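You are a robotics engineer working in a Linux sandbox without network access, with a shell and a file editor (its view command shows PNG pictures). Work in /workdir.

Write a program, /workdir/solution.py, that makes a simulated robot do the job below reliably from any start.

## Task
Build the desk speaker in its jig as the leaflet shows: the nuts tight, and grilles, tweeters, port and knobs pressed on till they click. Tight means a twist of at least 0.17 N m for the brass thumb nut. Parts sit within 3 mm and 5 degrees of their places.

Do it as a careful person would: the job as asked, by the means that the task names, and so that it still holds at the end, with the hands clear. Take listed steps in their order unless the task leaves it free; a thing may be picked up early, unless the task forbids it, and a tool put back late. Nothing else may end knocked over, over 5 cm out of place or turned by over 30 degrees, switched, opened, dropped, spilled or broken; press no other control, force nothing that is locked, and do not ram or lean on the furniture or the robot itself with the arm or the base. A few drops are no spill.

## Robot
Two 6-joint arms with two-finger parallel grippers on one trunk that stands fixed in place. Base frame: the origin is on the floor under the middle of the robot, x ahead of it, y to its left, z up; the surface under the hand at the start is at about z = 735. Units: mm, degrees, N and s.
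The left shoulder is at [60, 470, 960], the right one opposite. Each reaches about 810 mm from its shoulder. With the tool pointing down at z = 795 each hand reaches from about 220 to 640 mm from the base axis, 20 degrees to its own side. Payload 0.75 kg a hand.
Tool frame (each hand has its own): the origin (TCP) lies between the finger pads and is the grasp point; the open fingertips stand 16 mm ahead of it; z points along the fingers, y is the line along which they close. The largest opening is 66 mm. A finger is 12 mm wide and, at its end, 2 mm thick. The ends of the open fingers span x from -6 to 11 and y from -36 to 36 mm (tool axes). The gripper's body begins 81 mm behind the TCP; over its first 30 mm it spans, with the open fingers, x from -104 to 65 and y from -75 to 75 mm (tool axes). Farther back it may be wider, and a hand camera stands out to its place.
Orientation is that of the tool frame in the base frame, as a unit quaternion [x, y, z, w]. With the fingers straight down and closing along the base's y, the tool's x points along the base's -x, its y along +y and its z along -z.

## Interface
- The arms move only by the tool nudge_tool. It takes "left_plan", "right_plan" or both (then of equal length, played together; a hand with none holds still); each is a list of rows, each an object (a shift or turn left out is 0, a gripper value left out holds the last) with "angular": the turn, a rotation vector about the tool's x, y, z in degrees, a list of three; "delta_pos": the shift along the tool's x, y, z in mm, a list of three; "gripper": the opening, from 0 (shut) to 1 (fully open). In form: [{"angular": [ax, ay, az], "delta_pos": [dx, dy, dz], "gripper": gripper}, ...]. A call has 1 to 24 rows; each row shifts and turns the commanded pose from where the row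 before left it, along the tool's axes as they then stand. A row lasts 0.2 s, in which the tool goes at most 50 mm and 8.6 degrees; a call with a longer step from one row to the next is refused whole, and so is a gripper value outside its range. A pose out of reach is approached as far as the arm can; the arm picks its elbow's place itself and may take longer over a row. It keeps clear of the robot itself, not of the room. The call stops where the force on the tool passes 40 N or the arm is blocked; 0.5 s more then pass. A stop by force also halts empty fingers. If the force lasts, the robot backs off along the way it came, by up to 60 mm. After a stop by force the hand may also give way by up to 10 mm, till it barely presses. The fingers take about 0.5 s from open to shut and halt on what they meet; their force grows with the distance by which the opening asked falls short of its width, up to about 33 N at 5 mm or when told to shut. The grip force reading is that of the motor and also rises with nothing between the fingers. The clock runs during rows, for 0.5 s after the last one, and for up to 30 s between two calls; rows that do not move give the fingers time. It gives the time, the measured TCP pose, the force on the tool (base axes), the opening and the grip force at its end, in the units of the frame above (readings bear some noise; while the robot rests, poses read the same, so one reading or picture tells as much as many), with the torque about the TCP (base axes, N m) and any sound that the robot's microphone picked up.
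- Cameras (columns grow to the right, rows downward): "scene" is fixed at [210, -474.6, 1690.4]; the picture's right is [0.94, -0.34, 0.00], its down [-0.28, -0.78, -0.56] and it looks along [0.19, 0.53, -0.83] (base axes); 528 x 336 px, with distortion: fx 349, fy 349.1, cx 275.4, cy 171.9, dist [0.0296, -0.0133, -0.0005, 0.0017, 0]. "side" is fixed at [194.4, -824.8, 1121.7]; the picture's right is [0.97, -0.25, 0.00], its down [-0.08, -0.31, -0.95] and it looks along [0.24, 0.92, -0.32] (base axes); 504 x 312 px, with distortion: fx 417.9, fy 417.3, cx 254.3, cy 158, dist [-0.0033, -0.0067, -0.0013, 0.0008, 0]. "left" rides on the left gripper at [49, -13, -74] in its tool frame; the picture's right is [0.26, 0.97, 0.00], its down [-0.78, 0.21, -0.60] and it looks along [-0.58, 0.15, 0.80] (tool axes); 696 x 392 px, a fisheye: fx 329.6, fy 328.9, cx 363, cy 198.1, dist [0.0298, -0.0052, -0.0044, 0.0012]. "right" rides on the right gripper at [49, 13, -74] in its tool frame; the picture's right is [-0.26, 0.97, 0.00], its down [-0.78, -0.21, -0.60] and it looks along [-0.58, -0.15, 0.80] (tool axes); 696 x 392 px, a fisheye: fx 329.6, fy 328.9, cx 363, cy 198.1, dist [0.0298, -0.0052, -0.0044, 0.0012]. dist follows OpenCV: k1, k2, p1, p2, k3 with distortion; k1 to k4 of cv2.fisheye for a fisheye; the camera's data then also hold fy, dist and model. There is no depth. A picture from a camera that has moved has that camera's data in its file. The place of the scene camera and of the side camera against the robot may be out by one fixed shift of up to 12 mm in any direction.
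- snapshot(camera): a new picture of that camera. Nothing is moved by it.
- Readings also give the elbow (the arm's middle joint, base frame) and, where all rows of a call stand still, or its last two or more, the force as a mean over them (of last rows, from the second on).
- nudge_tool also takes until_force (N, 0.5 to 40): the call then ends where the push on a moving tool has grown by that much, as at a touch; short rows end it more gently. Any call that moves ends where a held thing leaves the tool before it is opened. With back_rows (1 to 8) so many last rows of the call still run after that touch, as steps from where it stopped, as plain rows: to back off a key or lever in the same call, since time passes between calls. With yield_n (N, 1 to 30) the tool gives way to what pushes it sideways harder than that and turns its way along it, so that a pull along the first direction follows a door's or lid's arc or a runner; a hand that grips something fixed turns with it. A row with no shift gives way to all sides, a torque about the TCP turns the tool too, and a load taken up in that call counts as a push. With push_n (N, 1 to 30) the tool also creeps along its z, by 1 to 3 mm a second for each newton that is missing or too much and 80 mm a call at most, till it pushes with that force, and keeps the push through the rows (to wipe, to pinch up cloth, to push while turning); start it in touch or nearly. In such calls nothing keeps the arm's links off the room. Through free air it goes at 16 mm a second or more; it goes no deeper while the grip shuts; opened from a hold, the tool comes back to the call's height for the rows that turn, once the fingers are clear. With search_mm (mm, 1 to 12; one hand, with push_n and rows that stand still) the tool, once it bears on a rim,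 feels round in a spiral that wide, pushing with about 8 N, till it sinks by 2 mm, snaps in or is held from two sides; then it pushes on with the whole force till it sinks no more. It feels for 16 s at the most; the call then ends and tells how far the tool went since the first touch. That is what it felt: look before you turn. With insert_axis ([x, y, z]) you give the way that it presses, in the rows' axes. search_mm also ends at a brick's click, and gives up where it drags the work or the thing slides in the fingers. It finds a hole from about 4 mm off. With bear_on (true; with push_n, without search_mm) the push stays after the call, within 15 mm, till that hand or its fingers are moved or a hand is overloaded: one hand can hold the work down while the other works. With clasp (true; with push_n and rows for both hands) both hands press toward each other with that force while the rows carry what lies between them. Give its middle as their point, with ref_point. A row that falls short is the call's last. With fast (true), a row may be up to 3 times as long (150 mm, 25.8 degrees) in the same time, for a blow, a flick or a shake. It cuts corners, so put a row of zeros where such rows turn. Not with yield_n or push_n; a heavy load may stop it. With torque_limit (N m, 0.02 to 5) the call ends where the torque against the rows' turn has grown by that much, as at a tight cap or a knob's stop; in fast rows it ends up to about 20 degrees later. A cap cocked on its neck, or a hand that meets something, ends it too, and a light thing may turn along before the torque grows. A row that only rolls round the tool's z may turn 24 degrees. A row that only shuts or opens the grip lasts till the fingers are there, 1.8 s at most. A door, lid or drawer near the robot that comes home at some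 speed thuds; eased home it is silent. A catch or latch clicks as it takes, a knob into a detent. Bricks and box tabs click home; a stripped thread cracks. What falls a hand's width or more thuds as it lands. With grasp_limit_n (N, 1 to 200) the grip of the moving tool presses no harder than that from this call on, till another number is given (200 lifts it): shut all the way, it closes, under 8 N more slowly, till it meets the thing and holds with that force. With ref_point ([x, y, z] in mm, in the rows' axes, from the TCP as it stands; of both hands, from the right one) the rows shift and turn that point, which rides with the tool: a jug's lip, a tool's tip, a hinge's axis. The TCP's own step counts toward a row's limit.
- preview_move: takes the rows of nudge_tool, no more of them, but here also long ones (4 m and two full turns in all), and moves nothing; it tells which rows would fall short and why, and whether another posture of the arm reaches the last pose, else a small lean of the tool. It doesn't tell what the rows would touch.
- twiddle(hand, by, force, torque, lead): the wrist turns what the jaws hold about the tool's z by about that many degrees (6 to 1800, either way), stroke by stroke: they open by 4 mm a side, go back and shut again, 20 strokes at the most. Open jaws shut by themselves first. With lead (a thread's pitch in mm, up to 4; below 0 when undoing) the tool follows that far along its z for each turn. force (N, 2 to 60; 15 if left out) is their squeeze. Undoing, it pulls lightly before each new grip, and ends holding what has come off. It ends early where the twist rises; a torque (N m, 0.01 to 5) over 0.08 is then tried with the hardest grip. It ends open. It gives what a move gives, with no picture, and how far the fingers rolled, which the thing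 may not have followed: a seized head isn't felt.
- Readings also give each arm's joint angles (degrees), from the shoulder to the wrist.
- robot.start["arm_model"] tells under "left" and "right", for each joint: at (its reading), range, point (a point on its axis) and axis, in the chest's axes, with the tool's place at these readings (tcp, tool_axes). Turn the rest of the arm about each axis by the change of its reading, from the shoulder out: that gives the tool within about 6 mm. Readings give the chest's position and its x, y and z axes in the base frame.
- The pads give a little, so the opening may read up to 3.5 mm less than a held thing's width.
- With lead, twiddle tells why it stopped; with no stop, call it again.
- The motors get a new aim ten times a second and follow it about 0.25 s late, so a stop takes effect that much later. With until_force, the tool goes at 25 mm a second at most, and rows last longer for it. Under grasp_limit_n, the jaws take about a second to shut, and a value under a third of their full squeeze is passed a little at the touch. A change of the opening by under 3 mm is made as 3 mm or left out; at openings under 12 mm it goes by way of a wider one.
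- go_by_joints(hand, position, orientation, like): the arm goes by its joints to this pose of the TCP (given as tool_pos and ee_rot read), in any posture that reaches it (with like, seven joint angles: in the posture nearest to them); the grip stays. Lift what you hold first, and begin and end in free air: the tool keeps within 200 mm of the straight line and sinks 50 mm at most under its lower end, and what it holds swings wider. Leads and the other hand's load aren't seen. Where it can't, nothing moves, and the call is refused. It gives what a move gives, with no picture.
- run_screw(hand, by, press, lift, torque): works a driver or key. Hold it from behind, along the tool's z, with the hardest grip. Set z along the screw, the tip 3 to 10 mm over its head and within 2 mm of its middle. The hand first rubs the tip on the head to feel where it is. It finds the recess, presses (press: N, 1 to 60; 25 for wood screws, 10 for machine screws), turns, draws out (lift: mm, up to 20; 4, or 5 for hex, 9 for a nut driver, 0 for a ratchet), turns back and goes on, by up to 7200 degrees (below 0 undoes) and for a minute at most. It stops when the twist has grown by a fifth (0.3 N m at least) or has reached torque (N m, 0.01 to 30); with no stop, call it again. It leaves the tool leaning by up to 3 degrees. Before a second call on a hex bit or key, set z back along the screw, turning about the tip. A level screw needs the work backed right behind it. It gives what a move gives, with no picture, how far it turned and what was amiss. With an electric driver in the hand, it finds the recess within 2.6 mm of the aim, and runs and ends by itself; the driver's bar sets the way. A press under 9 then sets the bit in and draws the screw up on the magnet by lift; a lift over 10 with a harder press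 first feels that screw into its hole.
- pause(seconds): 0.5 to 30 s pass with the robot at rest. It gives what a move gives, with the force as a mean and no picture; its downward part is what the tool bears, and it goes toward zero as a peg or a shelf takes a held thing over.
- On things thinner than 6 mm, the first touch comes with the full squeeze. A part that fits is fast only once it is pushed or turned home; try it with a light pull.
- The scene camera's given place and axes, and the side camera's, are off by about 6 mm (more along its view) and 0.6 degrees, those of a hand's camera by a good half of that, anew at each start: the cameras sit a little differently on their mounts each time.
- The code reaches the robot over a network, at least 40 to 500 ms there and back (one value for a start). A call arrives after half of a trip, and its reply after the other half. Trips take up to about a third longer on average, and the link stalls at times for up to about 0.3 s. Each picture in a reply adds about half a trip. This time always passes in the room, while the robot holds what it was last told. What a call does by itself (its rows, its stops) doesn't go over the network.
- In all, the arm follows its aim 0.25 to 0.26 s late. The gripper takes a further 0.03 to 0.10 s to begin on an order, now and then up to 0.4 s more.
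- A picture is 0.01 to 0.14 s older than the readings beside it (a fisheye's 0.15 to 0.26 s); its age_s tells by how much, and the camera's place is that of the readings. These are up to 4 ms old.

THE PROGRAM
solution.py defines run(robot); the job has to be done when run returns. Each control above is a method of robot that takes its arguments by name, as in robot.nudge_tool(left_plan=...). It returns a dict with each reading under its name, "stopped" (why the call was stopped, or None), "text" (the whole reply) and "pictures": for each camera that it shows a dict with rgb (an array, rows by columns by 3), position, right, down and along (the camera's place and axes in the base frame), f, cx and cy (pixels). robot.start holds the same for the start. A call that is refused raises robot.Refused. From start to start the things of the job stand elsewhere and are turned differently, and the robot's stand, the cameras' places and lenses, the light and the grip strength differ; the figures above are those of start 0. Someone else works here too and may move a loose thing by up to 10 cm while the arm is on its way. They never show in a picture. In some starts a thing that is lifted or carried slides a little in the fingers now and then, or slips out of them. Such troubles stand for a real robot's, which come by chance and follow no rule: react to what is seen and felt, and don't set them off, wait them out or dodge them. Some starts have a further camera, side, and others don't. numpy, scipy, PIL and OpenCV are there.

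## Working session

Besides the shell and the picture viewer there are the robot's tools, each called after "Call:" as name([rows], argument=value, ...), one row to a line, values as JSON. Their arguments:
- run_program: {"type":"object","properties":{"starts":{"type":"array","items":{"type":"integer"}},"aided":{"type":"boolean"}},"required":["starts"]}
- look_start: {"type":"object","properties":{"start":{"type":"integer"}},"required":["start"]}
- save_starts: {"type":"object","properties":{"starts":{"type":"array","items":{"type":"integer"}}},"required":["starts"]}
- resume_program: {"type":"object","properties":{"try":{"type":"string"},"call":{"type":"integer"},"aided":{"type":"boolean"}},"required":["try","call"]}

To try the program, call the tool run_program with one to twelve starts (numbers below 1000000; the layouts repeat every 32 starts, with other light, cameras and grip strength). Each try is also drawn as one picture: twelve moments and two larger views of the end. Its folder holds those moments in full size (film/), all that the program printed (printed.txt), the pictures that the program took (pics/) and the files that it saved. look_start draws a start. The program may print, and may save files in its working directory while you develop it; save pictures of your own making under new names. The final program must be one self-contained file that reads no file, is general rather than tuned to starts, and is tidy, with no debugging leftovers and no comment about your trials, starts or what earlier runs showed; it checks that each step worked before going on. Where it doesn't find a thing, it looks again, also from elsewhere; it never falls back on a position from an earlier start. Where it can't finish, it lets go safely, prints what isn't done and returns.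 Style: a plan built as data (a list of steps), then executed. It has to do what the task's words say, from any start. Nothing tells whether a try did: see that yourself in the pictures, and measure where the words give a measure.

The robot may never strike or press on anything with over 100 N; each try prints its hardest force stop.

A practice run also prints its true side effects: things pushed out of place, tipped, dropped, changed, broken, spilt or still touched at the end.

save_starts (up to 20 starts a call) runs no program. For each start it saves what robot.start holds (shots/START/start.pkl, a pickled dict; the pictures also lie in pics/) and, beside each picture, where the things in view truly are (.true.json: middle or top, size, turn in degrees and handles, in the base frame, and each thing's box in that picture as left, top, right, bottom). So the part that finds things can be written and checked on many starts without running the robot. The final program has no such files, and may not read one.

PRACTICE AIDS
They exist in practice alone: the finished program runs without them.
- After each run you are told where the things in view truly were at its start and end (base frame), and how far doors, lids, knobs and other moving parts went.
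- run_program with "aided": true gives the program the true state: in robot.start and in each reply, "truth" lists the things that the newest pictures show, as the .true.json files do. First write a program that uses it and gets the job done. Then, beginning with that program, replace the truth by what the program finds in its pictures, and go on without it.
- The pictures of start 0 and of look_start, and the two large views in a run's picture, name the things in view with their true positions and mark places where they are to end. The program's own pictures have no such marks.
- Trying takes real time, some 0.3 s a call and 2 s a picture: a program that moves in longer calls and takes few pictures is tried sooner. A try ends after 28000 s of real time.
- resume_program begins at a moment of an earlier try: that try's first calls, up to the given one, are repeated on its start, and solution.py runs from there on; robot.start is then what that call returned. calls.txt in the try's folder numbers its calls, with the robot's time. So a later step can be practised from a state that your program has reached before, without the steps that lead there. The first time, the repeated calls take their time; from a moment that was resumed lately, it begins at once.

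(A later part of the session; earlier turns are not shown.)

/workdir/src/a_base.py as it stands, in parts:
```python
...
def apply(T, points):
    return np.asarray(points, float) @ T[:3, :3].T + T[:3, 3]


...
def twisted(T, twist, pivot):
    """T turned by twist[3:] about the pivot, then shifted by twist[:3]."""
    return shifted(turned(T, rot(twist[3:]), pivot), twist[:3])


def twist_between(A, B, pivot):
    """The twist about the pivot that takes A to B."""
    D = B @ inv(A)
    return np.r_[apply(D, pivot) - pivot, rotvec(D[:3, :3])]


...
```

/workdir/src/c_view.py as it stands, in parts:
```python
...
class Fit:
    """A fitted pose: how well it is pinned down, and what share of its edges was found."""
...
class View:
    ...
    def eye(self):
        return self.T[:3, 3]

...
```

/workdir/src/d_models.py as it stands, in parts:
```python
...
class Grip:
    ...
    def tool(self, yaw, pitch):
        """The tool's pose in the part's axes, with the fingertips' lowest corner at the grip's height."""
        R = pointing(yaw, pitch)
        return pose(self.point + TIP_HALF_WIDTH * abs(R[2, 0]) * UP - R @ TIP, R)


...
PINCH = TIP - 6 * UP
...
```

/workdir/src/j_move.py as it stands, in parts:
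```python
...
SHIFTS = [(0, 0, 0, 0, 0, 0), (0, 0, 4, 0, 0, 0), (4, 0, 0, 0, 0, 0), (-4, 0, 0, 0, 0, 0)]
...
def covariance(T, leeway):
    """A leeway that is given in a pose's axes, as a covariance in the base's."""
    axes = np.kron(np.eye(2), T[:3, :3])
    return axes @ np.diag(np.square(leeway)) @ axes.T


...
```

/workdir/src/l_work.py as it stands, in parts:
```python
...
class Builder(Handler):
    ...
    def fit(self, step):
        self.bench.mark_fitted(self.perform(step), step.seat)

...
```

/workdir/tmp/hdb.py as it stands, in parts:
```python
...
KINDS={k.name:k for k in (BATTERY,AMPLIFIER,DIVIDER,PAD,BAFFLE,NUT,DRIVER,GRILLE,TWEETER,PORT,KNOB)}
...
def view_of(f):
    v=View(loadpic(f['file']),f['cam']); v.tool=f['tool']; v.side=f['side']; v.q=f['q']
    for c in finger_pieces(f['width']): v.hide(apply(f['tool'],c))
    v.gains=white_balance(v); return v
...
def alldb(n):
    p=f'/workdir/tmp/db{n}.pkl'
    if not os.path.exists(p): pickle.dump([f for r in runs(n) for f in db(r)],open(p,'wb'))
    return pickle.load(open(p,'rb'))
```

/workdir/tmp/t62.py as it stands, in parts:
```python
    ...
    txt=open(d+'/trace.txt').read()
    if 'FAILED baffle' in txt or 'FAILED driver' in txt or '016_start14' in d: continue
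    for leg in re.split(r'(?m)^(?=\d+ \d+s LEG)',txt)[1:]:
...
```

```bash
cd /workdir/tmp; cat > d6.py <<'E'
from hdb import *
cases=[]
for n in ('016','017','018'):
    for f in alldb(n):
        if f['fit']=='held' and f.get('name') in ('tweeter','grille','driver','nut') and f['true'] and f['run']!='016_start14': cases.append(f)
rng=np.random.default_rng(0)
cases=[f for f in cases if f['true']['tilt']>=4 or rng.random()<(.5 if f['name']=='tweeter' else .12)]
TI,LO,PI=[1.2,.5,1.2,.1,.1,.1],[4,.8,5,.1,.1,.1],[2,.6,2.5,.1,9,.1]
for f in sorted(cases,key=lambda f:f['name']):
    view=view_of(f); shape=KINDS[f['name']].shape
    T,pads=f['prior'],apply(view.tool,PINCH); axes=np.kron(np.eye(2),view.tool[:3,:3]); c=lambda l:covariance(view.tool,l)
    best=max(Fit(T,share=0.3),view.fit(shape,T,c(TI),pads,(),(8,5,3,2)),key=lambda fit:fit.share)
    slid=max((view.fit(shape,twisted(T,axes@tw,pads),c(LO),pads,(),(12,8,5,3,2),T) for tw in SHIFTS),key=lambda fit:fit.share)
    piv=max((view.fit(shape,twisted(T,axes@(0,0,0,0,a,0),pads),c(PI),pads,(),(12,8,5,3,2),T) for a in (-16,-8,8,16)),key=lambda fit:fit.share)
    ry=(axes.T@twist_between(T,piv.T,pads))[4]; tilt=lambda T:np.degrees(np.arccos(T[2,2]))
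    gain=piv.share-max(best.share,slid.share)
    if f['true']['tilt']>=4 or (gain>.06 and abs(ry)>3): print(f['name'],f['run'].replace('_start',':'),f['call'],'true',f['true']['tilt'],'prior %.0f | %.2f %.2f piv %.2f ry %+.1f -> tilt %.1f'%(tilt(T),best.share,slid.share,piv.share,ry,tilt(piv.T)))
print(len(cases))
E
time python d6.py
```

```text
driver 016:6 899 true 8 prior 0 | 0.36 0.38 piv 0.48 ry +13.8 -> tilt 13.7
driver 016:6 901 true 8 prior 0 | 0.41 0.42 piv 0.48 ry +14.1 -> tilt 14.2
driver 016:6 903 true 9 prior 0 | 0.37 0.40 piv 0.48 ry +14.7 -> tilt 14.7
driver 016:6 928 true 12 prior 2 | 0.30 0.28 piv 0.50 ry +19.9 -> tilt 18.0
driver 016:8 621 true 5 prior 1 | 0.47 0.50 piv 0.57 ry -3.0 -> tilt 3.0
driver 016:8 650 true 13 prior 0 | 0.51 0.51 piv 0.88 ry +13.0 -> tilt 13.2
driver 016:8 652 true 13 prior 1 | 0.47 0.48 piv 0.87 ry +13.3 -> tilt 13.5
driver 016:8 654 true 13 prior 0 | 0.47 0.49 piv 0.80 ry +13.4 -> tilt 13.5
driver 016:8 678 true 4 prior 1 | 0.42 0.78 piv 0.90 ry +2.4 -> tilt 2.7
driver 016:8 680 true 6 prior 1 | 0.49 0.50 piv 0.54 ry -9.2 -> tilt 8.9
driver 016:8 682 true 5 prior 0 | 0.49 0.49 piv 0.54 ry -8.9 -> tilt 9.2
driver 016:8 684 true 6 prior 0 | 0.46 0.48 piv 0.54 ry -8.8 -> tilt 8.6
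driver 016:8 761 true 14 prior 0 | 0.52 0.52 piv 0.94 ry +14.3 -> tilt 14.2
driver 016:8 763 true 14 prior 0 | 0.52 0.52 piv 0.95 ry +14.2 -> tilt 14.1
driver 016:8 765 true 14 prior 0 | 0.52 0.53 piv 0.94 ry +14.0 -> tilt 14.1
driver 016:8 787 true 4 prior 0 | 0.66 0.67 piv 0.91 ry +3.7 -> tilt 3.4
driver 016:8 789 true 4 prior 0 | 0.64 0.64 piv 0.91 ry +4.1 -> tilt 3.7
driver 016:8 791 true 4 prior 0 | 0.64 0.63 piv 0.90 ry +4.3 -> tilt 4.2
driver 016:11 623 true 9 prior 0 | 0.41 0.42 piv 0.43 ry -2.5 -> tilt 2.6
driver 016:11 625 true 8 prior 1 | 0.41 0.36 piv 0.39 ry -1.2 -> tilt 2.0
driver 016:11 627 true 9 prior 0 | 0.45 0.45 piv 0.41 ry -1.2 -> tilt 0.8
driver 016:13 863 true 10 prior 0 | 0.49 0.49 piv 0.77 ry +10.6 -> tilt 10.7
driver 016:13 865 true 12 prior 0 | 0.48 0.48 piv 0.76 ry +11.6 -> tilt 11.9
driver 016:13 867 true 12 prior 0 | 0.49 0.52 piv 0.80 ry +12.0 -> tilt 12.1
driver 016:15 1466 true 5 prior 0 | 0.44 0.46 piv 0.88 ry -5.6 -> tilt 5.1
driver 016:15 1552 true 13 prior 0 | 0.51 0.51 piv 0.61 ry -5.2 -> tilt 5.4
driver 016:20 548 true 15 prior 1 | 0.36 0.43 piv 0.89 ry +15.1 -> tilt 15.2
driver 016:20 572 true 10 prior 1 | 0.44 0.38 piv 0.68 ry +10.6 -> tilt 9.9
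driver 016:20 574 true 10 prior 1 | 0.30 0.41 piv 0.37 ry +4.9 -> tilt 5.4
driver 016:20 576 true 8 prior 1 | 0.33 0.44 piv 0.43 ry +0.3 -> tilt 0.5
driver 016:22 706 true 9 prior 0 | 0.46 0.50 piv 0.52 ry -4.6 -> tilt 4.7
driver 016:22 728 true 10 prior 1 | 0.47 0.46 piv 0.84 ry +9.6 -> tilt 9.7
driver 016:22 946 true 5 prior 1 | 0.37 0.37 piv 0.57 ry +4.9 -> tilt 4.4
driver 016:28 881 true 9 prior 1 | 0.51 0.48 piv 0.80 ry +8.8 -> tilt 9.4
driver 016:28 902 true 12 prior 1 | 0.52 0.53 piv 0.95 ry +11.5 -> tilt 12.0
driver 016:28 946 true 9 prior 0 | 0.50 0.51 piv 0.88 ry +8.7 -> tilt 9.0
driver 016:28 989 true 12 prior 1 | 0.50 0.50 piv 0.70 ry +11.3 -> tilt 11.7
driver 016:28 1011 true 10 prior 0 | 0.41 0.42 piv 0.42 ry +0.1 -> tilt 0.3
driver 016:28 1120 true 4 prior 1 | 0.30 0.40 piv 0.39 ry -9.2 -> tilt 9.1
driver 016:28 1124 true 4 prior 1 | 0.30 0.39 piv 0.51 ry +7.0 -> tilt 5.7
driver 016:28 1146 true 5 prior 1 | 0.41 0.50 piv 0.78 ry -5.0 -> tilt 5.5
driver 016:29 642 true 15 prior 0 | 0.48 0.43 piv 0.49 ry -5.2 -> tilt 5.2
driver 016:29 646 true 16 prior 0 | 0.45 0.44 piv 0.72 ry +14.9 -> tilt 15.0
driver 016:29 673 true 8 prior 1 | 0.41 0.42 piv 0.82 ry +8.4 -> tilt 7.9
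driver 016:30 718 true 9 prior 1 | 0.44 0.45 piv 0.53 ry +13.3 -> tilt 13.7
driver 016:30 720 true 7 prior 0 | 0.43 0.42 piv 0.53 ry +12.8 -> tilt 12.5
grille 016:8 872 true 4 prior 0 | 0.71 0.74 piv 0.73 ry +0.0 -> tilt 0.3
grille 016:15 1804 true 4 prior 1 | 0.67 0.66 piv 0.81 ry -3.6 -> tilt 4.0
grille 016:22 1021 true 10 prior 0 | 0.37 0.40 piv 0.74 ry -10.2 -> tilt 10.1
grille 016:22 1080 true 18 prior 0 | 0.47 0.41 piv 0.51 ry -9.4 -> tilt 9.5
grille 016:22 1084 true 19 prior 1 | 0.38 0.40 piv 0.56 ry -9.5 -> tilt 10.0
grille 016:28 1274 true 4 prior 1 | 0.85 0.85 piv 0.86 ry +0.4 -> tilt 0.7
grille 016:28 1322 true 4 prior 1 | 0.88 0.88 piv 0.86 ry +0.2 -> tilt 0.5
nut 016:6 676 true 22 prior 0 | 0.73 0.73 piv 0.89 ry +22.2 -> tilt 22.2
nut 016:6 684 true 22 prior 0 | 0.75 0.75 piv 0.89 ry +22.0 -> tilt 22.0
nut 016:6 686 true 23 prior 0 | 0.72 0.71 piv 0.90 ry +22.5 -> tilt 22.6
nut 016:6 695 true 26 prior 0 | 0.70 0.70 piv 0.93 ry +26.3 -> tilt 26.2
nut 016:6 709 true 20 prior 0 | 0.69 0.71 piv 0.79 ry +19.9 -> tilt 19.7
nut 016:8 429 true 20 prior 2 | 0.72 0.72 piv 0.71 ry -1.9 -> tilt 3.0
nut 016:8 438 true 11 prior 2 | 0.75 0.75 piv 0.83 ry +11.1 -> tilt 10.4
nut 016:8 440 true 11 prior 2 | 0.75 0.75 piv 0.81 ry +11.5 -> tilt 10.7
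nut 016:15 825 true 19 prior 19 | 0.95 0.97 piv 0.95 ry -0.3 -> tilt 18.6
nut 016:15 843 true 19 prior 1 | 0.82 0.82 piv 0.83 ry +19.0 -> tilt 18.2
nut 016:15 882 true 18 prior 0 | 0.74 0.74 piv 0.92 ry +18.3 -> tilt 17.8
nut 016:15 902 true 20 prior 0 | 0.75 0.75 piv 0.90 ry +19.5 -> tilt 19.2
nut 016:15 920 true 19 prior 1 | 0.75 0.77 piv 0.93 ry +19.5 -> tilt 18.7
nut 016:15 938 true 15 prior 1 | 0.60 0.61 piv 0.93 ry +15.0 -> tilt 14.3
nut 016:15 956 true 17 prior 0 | 0.62 0.63 piv 0.90 ry +16.8 -> tilt 16.4
nut 016:15 974 true 18 prior 0 | 0.72 0.73 piv 0.84 ry +17.5 -> tilt 17.0
nut 016:22 368 true 21 prior 0 | 0.78 0.78 piv 0.83 ry +21.1 -> tilt 21.0
nut 016:22 377 true 17 prior 0 | 0.76 0.76 piv 0.80 ry +16.7 -> tilt 16.7
nut 016:22 379 true 17 prior 0 | 0.71 0.71 piv 0.82 ry +17.0 -> tilt 16.9
nut 016:22 401 true 22 prior 1 | 0.74 0.74 piv 0.86 ry +20.5 -> tilt 20.9
nut 016:22 403 true 22 prior 2 | 0.74 0.74 piv 0.83 ry +21.3 -> tilt 21.6
nut 016:22 412 true 20 prior 2 | 0.70 0.70 piv 0.79 ry +19.8 -> tilt 20.3
nut 016:22 415 true 19 prior 0 | 0.64 0.64 piv 0.74 ry +19.5 -> tilt 19.2
nut 016:22 510 true 22 prior 1 | 0.71 0.73 piv 0.72 ry +20.1 -> tilt 20.7
nut 016:22 512 true 22 prior 1 | 0.78 0.80 piv 0.78 ry +0.1 -> tilt 0.6
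nut 016:22 521 true 22 prior 1 | 0.80 0.80 piv 0.80 ry +0.0 -> tilt 0.8
nut 016:22 523 true 22 prior 1 | 0.71 0.71 piv 0.70 ry +1.8 -> tilt 2.3
nut 016:22 525 true 21 prior 1 | 0.81 0.81 piv 0.83 ry +20.8 -> tilt 19.6
nut 016:22 527 true 23 prior 1 | 0.71 0.71 piv 0.75 ry +21.2 -> tilt 22.1
nut 016:22 536 true 22 prior 0 | 0.70 0.67 piv 0.79 ry +22.1 -> tilt 22.0
nut 016:22 538 true 23 prior 1 | 0.79 0.79 piv 0.80 ry +0.9 -> tilt 2.3
nut 016:22 540 true 21 prior 1 | 0.68 0.68 piv 0.72 ry -3.6 -> tilt 4.4
nut 016:22 542 true 23 prior 1 | 0.76 0.76 piv 0.77 ry -0.7 -> tilt 0.7
nut 016:22 555 true 21 prior 1 | 0.74 0.77 piv 0.79 ry +21.1 -> tilt 20.5
nut 016:28 531 true 21 prior 0 | 0.78 0.78 piv 0.85 ry +20.2 -> tilt 20.0
nut 016:28 539 true 11 prior 0 | 0.69 0.70 piv 0.75 ry +11.1 -> tilt 10.9
nut 016:28 541 true 11 prior 0 | 0.73 0.73 piv 0.81 ry +10.6 -> tilt 10.4
nut 016:28 552 true 4 prior 4 | 0.81 0.81 piv 0.86 ry -7.9 -> tilt 4.5
nut 016:28 574 true 24 prior 2 | 0.76 0.78 piv 0.82 ry +23.3 -> tilt 23.5
nut 016:28 583 true 15 prior 2 | 0.73 0.77 piv 0.85 ry +14.1 -> tilt 14.4
nut 016:28 585 true 15 prior 2 | 0.72 0.73 piv 0.89 ry +14.3 -> tilt 14.7
nut 016:28 676 true 4 prior 0 | 0.44 0.53 piv 0.95 ry +4.1 -> tilt 4.0
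nut 016:30 427 true 19 prior 0 | 0.74 0.74 piv 0.90 ry +18.3 -> tilt 18.3
nut 016:30 436 true 5 prior 0 | 0.77 0.77 piv 0.82 ry +0.9 -> tilt 0.9
nut 016:30 446 true 7 prior 12 | 0.30 0.71 piv 0.16 ry -6.3 -> tilt 17.0
nut 016:30 448 true 8 prior 2 | 0.72 0.75 piv 0.79 ry +7.6 -> tilt 8.3
nut 016:30 450 true 8 prior 2 | 0.71 0.78 piv 0.77 ry +7.8 -> tilt 8.4
nut 016:30 452 true 8 prior 1 | 0.73 0.80 piv 0.76 ry -0.4 -> tilt 1.0
nut 016:30 463 true 8 prior 0 | 0.71 0.79 piv 0.79 ry +7.3 -> tilt 7.0
nut 016:30 483 true 19 prior 0 | 0.77 0.77 piv 0.90 ry +18.8 -> tilt 18.6
nut 016:30 492 true 18 prior 0 | 0.76 0.76 piv 0.86 ry +17.7 -> tilt 17.7
nut 017:0 184 true 180 prior 0 | 0.83 0.81 piv 0.83 ry +0.0 -> tilt 0.2
nut 017:0 186 true 180 prior 0 | 0.81 0.81 piv 0.81 ry +0.2 -> tilt 0.2
nut 017:0 215 true 180 prior 0 | 0.75 0.77 piv 0.75 ry +0.1 -> tilt 0.3
nut 017:0 217 true 180 prior 0 | 0.77 0.80 piv 0.80 ry +0.1 -> tilt 0.3
nut 017:0 249 true 180 prior 0 | 0.80 0.80 piv 0.80 ry -0.2 -> tilt 0.4
nut 017:0 251 true 179 prior 1 | 0.80 0.80 piv 0.80 ry +0.0 -> tilt 0.5
nut 017:0 283 true 180 prior 0 | 0.75 0.75 piv 0.77 ry +0.1 -> tilt 0.2
nut 017:0 285 true 180 prior 0 | 0.82 0.82 piv 0.82 ry -0.0 -> tilt 0.2
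nut 018:32 416 true 15 prior 0 | 0.76 0.76 piv 0.74 ry +0.1 -> tilt 0.2
nut 018:32 418 true 15 prior 1 | 0.46 0.51 piv 0.71 ry -22.3 -> tilt 21.7
nut 018:35 572 true 46 prior 1 | 0.90 0.90 piv 0.93 ry +1.2 -> tilt 1.7
nut 018:35 574 true 46 prior 1 | 0.88 0.88 piv 0.90 ry +0.9 -> tilt 1.9
nut 018:35 576 true 46 prior 1 | 0.93 0.93 piv 0.90 ry +0.4 -> tilt 1.7
nut 018:35 578 true 46 prior 1 | 0.96 0.96 piv 0.96 ry +0.3 -> tilt 1.0
nut 018:51 537 true 15 prior 0 | 0.30 0.31 piv 0.98 ry -14.8 -> tilt 14.9
nut 018:51 539 true 14 prior 1 | 0.33 0.31 piv 0.91 ry -14.6 -> tilt 14.2
tweeter 016:8 999 true 177 prior 0 | 0.37 0.33 piv 0.52 ry -21.0 -> tilt 20.9
tweeter 016:20 701 true 4 prior 0 | 0.52 0.50 piv 0.55 ry +0.4 -> tilt 0.1
tweeter 016:22 1904 true 2 prior 1 | 0.55 0.56 piv 0.66 ry +3.4 -> tilt 3.7
tweeter 016:22 1928 true 5 prior 2 | 0.59 0.60 piv 0.62 ry +1.0 -> tilt 1.8
tweeter 016:22 1948 true 4 prior 0 | 0.66 0.65 piv 0.69 ry +1.3 -> tilt 1.4
tweeter 018:37 969 true 14 prior 1 | 0.31 0.36 piv 0.58 ry -9.6 -> tilt 10.1
tweeter 018:37 971 true 13 prior 1 | 0.39 0.40 piv 0.53 ry -5.3 -> tilt 6.7
tweeter 018:48 739 true 4 prior 3 | 0.59 0.59 piv 0.64 ry +0.7 -> tilt 2.1
tweeter 018:48 762 true 29 prior 0 | 0.30 0.26 piv 0.77 ry -27.0 -> tilt 27.5
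tweeter 018:48 764 true 31 prior 3 | 0.30 0.28 piv 0.70 ry -26.8 -> tilt 29.1
tweeter 018:48 766 true 29 prior 0 | 0.30 0.26 piv 0.68 ry -27.0 -> tilt 27.1
tweeter 018:48 785 true 30 prior 0 | 0.30 0.29 piv 0.71 ry -27.8 -> tilt 28.2
tweeter 018:48 787 true 30 prior 1 | 0.30 0.27 piv 0.64 ry -27.8 -> tilt 28.2
tweeter 018:48 809 true 25 prior 0 | 0.30 0.34 piv 0.79 ry -25.2 -> tilt 25.0
tweeter 018:48 828 true 2 prior 0 | 0.41 0.42 piv 0.62 ry -4.2 -> tilt 4.1
tweeter 018:55 888 true 11 prior 0 | 0.40 0.44 piv 0.51 ry -9.9 -> tilt 10.1
tweeter 018:55 890 true 11 prior 0 | 0.38 0.39 piv 0.52 ry -9.4 -> tilt 9.8
tweeter 018:55 905 true 17 prior 0 | 0.30 0.36 piv 0.68 ry -19.0 -> tilt 19.3
tweeter 018:55 907 true 17 prior 0 | 0.30 0.37 piv 0.72 ry -17.1 -> tilt 17.4
tweeter 018:55 921 true 13 prior 1 | 0.37 0.38 piv 0.62 ry -14.9 -> tilt 15.3
tweeter 018:55 923 true 13 prior 0 | 0.41 0.42 piv 0.60 ry -14.8 -> tilt 15.0
tweeter 018:55 940 true 22 prior 10 | 0.35 0.40 piv 0.54 ry -11.3 -> tilt 21.6
tweeter 018:55 959 true 14 prior 0 | 0.43 0.43 piv 0.59 ry -7.1 -> tilt 7.3
tweeter 018:55 961 true 14 prior 1 | 0.43 0.45 piv 0.61 ry -7.3 -> tilt 7.8
236
real	0m22.896s
user	0m22.558s
sys	0m0.244s
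```

```bash
cd /workdir; sed -n 1,103p src/a_base.py | grep -A4 -E "^def (turned|twisted|twist_between|shifted|lifted|distance|yaw_and_tilt|pointing)"; sed -n 1,266p src/g_arms.py
```

```text
def shifted(T, by):
    return pose(T[:3, 3] + by, T[:3, :3])


def lifted(T, height):
    return shifted(T, height * UP)


def turned(T, R, pivot):
    return pose(pivot + R @ (T[:3, 3] - pivot), R @ T[:3, :3])


def twisted(T, twist, pivot):
    """T turned by twist[3:] about the pivot, then shifted by twist[:3]."""
    return shifted(turned(T, rot(twist[3:]), pivot), twist[:3])


def twist_between(A, B, pivot):
    """The twist about the pivot that takes A to B."""
    D = B @ inv(A)
    return np.r_[apply(D, pivot) - pivot, rotvec(D[:3, :3])]

--
def distance(A, B):
    """The level distance between two poses."""
    return float(np.linalg.norm(A[:2, 3] - B[:2, 3]))


# ---------------------------------------------------------------------------------------------
# Moving the soft arms
# ---------------------------------------------------------------------------------------------

JOINT_STIFFNESS = np.array([0.75, 4.6, 4.0, 0.18, 0.7, 0.18])  # N m a degree
TRAVEL, GENTLE, CREEP = 32.0, 12.0, 3.5  # millimetres a row
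TURN_SPEED = 6.5  # degrees a row
MOST_ROLL, LEAST_BEND, MOST_SPIN = 125.0, 22.0, 165.0  # of the wrist's three joints
MOST_ROWS = 24
NO_FORCE = np.zeros(3)


class Trouble(Exception):
    """Something did not go as planned."""


class Lost(Trouble):
    """A part is not where it was thought to be."""


def joint_lag(side, q, heading):
    """How far each joint's command has to lead it while it moves in its heading."""
    weight = weight_torques(side, q)
    sag = np.array([0, -0.14, 0, 0, 0, 0]) - weight * (0, 0.126, 0.125, 0.3, 0.2, 0)
    return sag + heading * np.array([0.15, 0.18 + 0.083 * weight[1], 0.36, 0.15, 0.17, 0.14])


def lead_for(side, q, force, point):
    """How far each joint's command has to lead it for a point of the hand to press with that force."""
    J = jacobian(side, q, apply(chain(side, q)[2], point))
    return np.degrees(J[:3].T @ force) / 1000 / JOINT_STIFFNESS


def yaw_and_tilt(T):
    R = T[:3, :3] @ FINGERS_DOWN
    return yaw_of(R), rotvec(rot_z(-yaw_of(R)) @ R)


def within_reach(side, T, longest):
    """The pose, drawn level toward the shoulder till the arm reaches it."""
    w = wrist_of(T) - SHOULDER[side]
    excess = np.hypot(w[0], w[1]) - np.sqrt(max(longest ** 2 - w[2] ** 2, 1))
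    return shifted(T, -max(excess, 0) * unit(w * (1, 1, 0)))


def strain(side, path):
    """By how many degrees a path takes the wrist nearer to its limits than it is at the ends."""
    roll, bend, spin = np.array([joints_of(side, path(s))[3:] for s in np.linspace(0, 1, 17)]).T
    excess = np.array([np.abs(roll) - MOST_ROLL, LEAST_BEND - bend, np.abs(np.unwrap(spin, period=360)) - MOST_SPIN])
    return np.maximum(excess.max(1) - np.maximum(excess[:, [0, -1]].max(1), 0), 0).sum() + 360 * (excess[2, -1] > 20)


def straight(side, A, B, longest):
    """The path from A to B. The hand turns the way round that its wrist allows, if need be pointing down meanwhile."""
    (yaw_a, tilt_a), (yaw_b, tilt_b) = yaw_and_tilt(A), yaw_and_tilt(B)

    def path(turn, righting):
        def at(s):
            tilt = (tilt_a + s * (tilt_b - tilt_a)) * (1 - righting * np.sin(np.pi * s))
            R = rot_z(yaw_a + s * turn) @ rot(tilt) @ FINGERS_DOWN
            return within_reach(side, pose(A[:3, 3] + s * (B[:3, 3] - A[:3, 3]), R), longest)
        return at

    short = wrap(yaw_b - yaw_a)
    paths = [path(turn, righting) for turn in (short, short - np.copysign(360, short)) for righting in (0, 0.5, 1)]
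    return paths[0] if strain(side, paths[0]) < 1 else min(paths, key=lambda at: round(strain(side, at)))


def paced(path, speed, turn_speed=TURN_SPEED):
    """Poses along a path, one for each row, in runs that start and end softly."""
    marks = np.linspace(0, 1, 21)
    poses = [path(s) for s in marks]
    steps = [twist_between(A, B, A[:3, 3]) for A, B in zip(poses, poses[1:])]
    effort = np.cumsum([0] + [max(np.linalg.norm(step[:3]) / speed, np.linalg.norm(step[3:]) / turn_speed, 1e-6)
                              for step in steps])
    runs = int(np.ceil(effort[-1] / 18))
    count = int(np.ceil(effort[-1] / runs + 1.6))
    ramp = np.minimum(np.arange(count), np.arange(count)[::-1]) + 1
    share = np.cumsum(np.minimum(ramp / 3, 1))
    return [[path(s) for s in np.interp((run + share / share[-1]) / runs * effort[-1], effort, marks)]
            for run in range(runs)]


class Motion:
    """The rows of one hand's move. Each joint's command leads it by its friction, its sag and the force to be borne."""

    def __init__(self, arms, side, fast=False):
        self.arms, self.side, self.fast, self.rows = arms, side, fast, []
        self.aim, self.reached, self.heading = arms.aim[side], arms.joints(side), np.zeros(6)

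    def to(self, T, force=NO_FORCE, point=TIP):
        """Takes the tool to a true pose, where a point of the hand presses with a force."""
        side, (weight, middle) = self.side, self.arms.load[self.side]
        q = self.arms.calibration.joints(side, T)
        push = lead_for(side, q, force, point)
        moving = np.abs(q - self.reached) > 0.025
        self.heading = np.where(moving, np.sign(q - self.reached), np.where(np.abs(push) > 0.4, np.sign(push), self.heading))
        self.reached = np.where(moving, q, self.reached)
        goal = chain(side, q + joint_lag(side, q, self.heading) + lead_for(side, q, weight * UP, middle) + push)[2]
        step = twist_between(self.aim, goal, self.aim[:3, 3])
        count = int(max(np.linalg.norm(step[:3]) / 49, np.linalg.norm(step[3:]) / 8.5) / (3 if self.fast else 1)) + 1
        for left in range(count, 0, -1):
            step = inv(self.aim) @ goal
            shift, turn = np.round(step[:3, 3] / left, 1), np.round(rotvec(step[:3, :3]) / left, 2)
            self.rows.append({"delta_pos": shift.tolist(), "angular": turn.tolist()})
            self.aim = self.aim @ pose(shift, rot(turn))
        return self

    def through(self, poses, force=NO_FORCE, point=TIP):
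        for T in poses:
            self.to(T, force, point)
        return self

    def grip(self, opening, wait=True):
        """Sets the opening, in a row of its own or along with the first one."""
        if wait:
            self.rows.append({})
        self.rows[-1 if wait else 0]["gripper"] = float(np.clip(opening / FULL_OPENING, 0, 1))
        return self

    def rest(self, count):
        self.rows += [{} for _ in range(count)]
        return self


class Arms:
    """Keeps the arms' readings and commands, and takes the hands to true poses."""

    def __init__(self, robot):
        self.robot, self.reply = robot, robot.start
        self.calibration = Calibration()
        self.given = {side: inv(self.reading(side)) @ picture_pose(robot.start["pictures"][side]) for side in SIDES}
        self.aim = {side: self.reading(side) for side in SIDES}
        self.anchored = dict.fromkeys(SIDES, False)
        self.load = dict.fromkeys(SIDES, (0.0, TIP))
        self.gripped = dict.fromkeys(SIDES)
        self.snaps = 0

    def reading(self, side):
        return pose(self.reply[side + "_tool_pos"], Rotation.from_quat(self.reply[side + "_ee_rot"]).as_matrix())

    def joints(self, side):
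        return blended_joints(side, self.reply[side + "_joint angles"], self.reading(side))

    def tool(self, side):
        return self.calibration.tool(side, self.joints(side))

    def width(self, side):
        return float(self.reply[side + "_width"])

    def twist(self, side):
        """The clockwise torque about the upright that the last joint is bearing."""
        along = self.reading(side)[:3, 2]
        return float(np.dot(self.reply[side + "_torque"], along) / along[2])

    def call(self, control, **arguments):
        try:
            self.reply = getattr(self.robot, control)(**arguments)
        except self.robot.Refused as refusal:
            raise Trouble(f"{control} was refused: {refusal}") from refusal
        self.snaps += "snap" in self.reply["text"] or "click" in self.reply["text"]

    def anchor(self, side, anew=False):
        """Puts the command at a known pose after a stop has moved it. The hand has to be in free air."""
        if self.anchored[side] and self.joints(side)[4] > 0 and not anew:
            return
        q = joints_of(side, self.reading(side))
        T = chain(side, q + joint_lag(side, q, np.zeros(6)))[2]
        position, orientation = T[:3, 3].round(1), Rotation.from_matrix(T[:3, :3]).as_quat().round(3)
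        with suppress(Trouble):
            self.call("go_by_joints", hand=side, position=position.tolist(), orientation=orientation.tolist(),
                      like=np.insert(q * JOINT_SIGNS[side], 2, 0).round(1).tolist())
            self.aim[side], self.anchored[side] = pose(position, Rotation.from_quat(orientation).as_matrix()), True

    def play(self, *motions, **options):
        """Runs the hands' motions together. Tells whether all rows ran."""
        length = max(len(motion.rows) for motion in motions)
        if any(motion.fast for motion in motions):
            options["fast"] = True
        for motion in motions:
            self.aim[motion.side] = motion.rest(length - len(motion.rows)).aim
        for first in range(0, length, MOST_ROWS):
            self.call("nudge_tool", **options, **{
                motion.side + "_plan": motion.rows[first:first + MOST_ROWS] for motion in motions})
            stopped = self.reply["stopped"] or "out of reach" in self.reply["text"]
            for side in (motion.side for motion in motions):
                if stopped:
                    self.aim[side], self.anchored[side] = self.reading(side), False
                if self.gripped[side] and (self.width(side) < 0.6 * self.gripped[side]
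                                           or "left the tool" in self.reply["text"]):
                    self.unload(side)
                    raise Lost("it slipped out of the fingers")
            if stopped:
                return False
        return True

    def unload(self, side):
        self.load[side], self.gripped[side] = (0.0, TIP), None

    def path(self, side, A, B):
        return straight(side, A, B, self.calibration.longest(side))

    def follow(self, side, path, speed, opening=None, rest=0, force=NO_FORCE, point=TIP):
        runs = paced(path, speed)
        for run in runs:
            motion = Motion(self, side).through(run, force, point).rest(rest if run is runs[-1] else 0)
            if not self.play(motion if opening is None else motion.grip(opening, wait=False)):
                return False
        return True

    def go(self, side, T, speed=TRAVEL, **options):
        """Moves a hand straight to a true pose. Tells whether nothing stopped it."""
        return self.follow(side, self.path(side, self.tool(side), T), speed, **options)

    def go_both(self, goals, rest=0):
        self.play(*[Motion(self, side).through(sum(paced(self.path(side, self.tool(side), goal), TRAVEL), [])).rest(rest)
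                    for side, goal in goals.items()])

    def rise(self, side, height, speed=GENTLE, **options):
        return self.go(side, lifted(self.tool(side), height), speed, **options)

    def press(self, side, forces, point, slide=np.zeros(3)):
        """Bears down at a point of the hand, harder by stages till something snaps. Tells whether it did.

        slide: how far the hand is moved along during a stage."""
        snaps, last = self.snaps, 2.0
        for force in forces:
            here, motion = self.tool(side), Motion(self, side)
            for share in np.linspace(0, 1, int((force - last) / 2.5 + np.linalg.norm(slide) / 2) + 2)[1:]:
                motion.to(shifted(here, share * slide), -(last + share * (force - last)) * UP, point)
            ran, last = self.play(motion.rest(2)), force
            trace("press", force, twist_between(here, self.tool(side), apply(here, point)), self.reply[side + "_force"])
            if self.snaps > snaps or not ran:
                break
        if ran:
            here, motion = self.tool(side), Motion(self, side)
            for force in np.linspace(last, 0, int(last / 5) + 2)[1:]:
                motion.to(here, -force * UP, point)
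            self.play(motion.rest(1))
        return self.snaps > snaps

    def snapshot(self, side):
        """A picture of a hand's camera. The hand has to be at rest."""
        try:
            return self.robot.snapshot(camera=side)["pictures"][side]
        except self.robot.Refused as refusal:
            raise Trouble(f"no picture: {refusal}") from refusal

    def look(self, side, picture=None):
        return HandView(self.calibration, side, picture or self.snapshot(side), self.given[side], self.width(side))


class HandView(View):
    """A picture with the joint readings that it was taken at, and with the fingers masked."""

    def __init__(self, calibration, side, picture, given, width):
        self.side, self.q = side, joints_of(side, picture_pose(picture) @ inv(given))
        super().__init__(picture, calibration.camera(side, self.q))
        self.tool = calibration.tool(side, self.q)
        for corners in finger_pieces(width):
            self.hide(apply(self.tool, corners))
        self.gains = white_balance(self)

    def recalibrate(self, calibration):
        self.T, self.tool = calibration.camera(self.side, self.q), calibration.tool(self.side, self.q)
```

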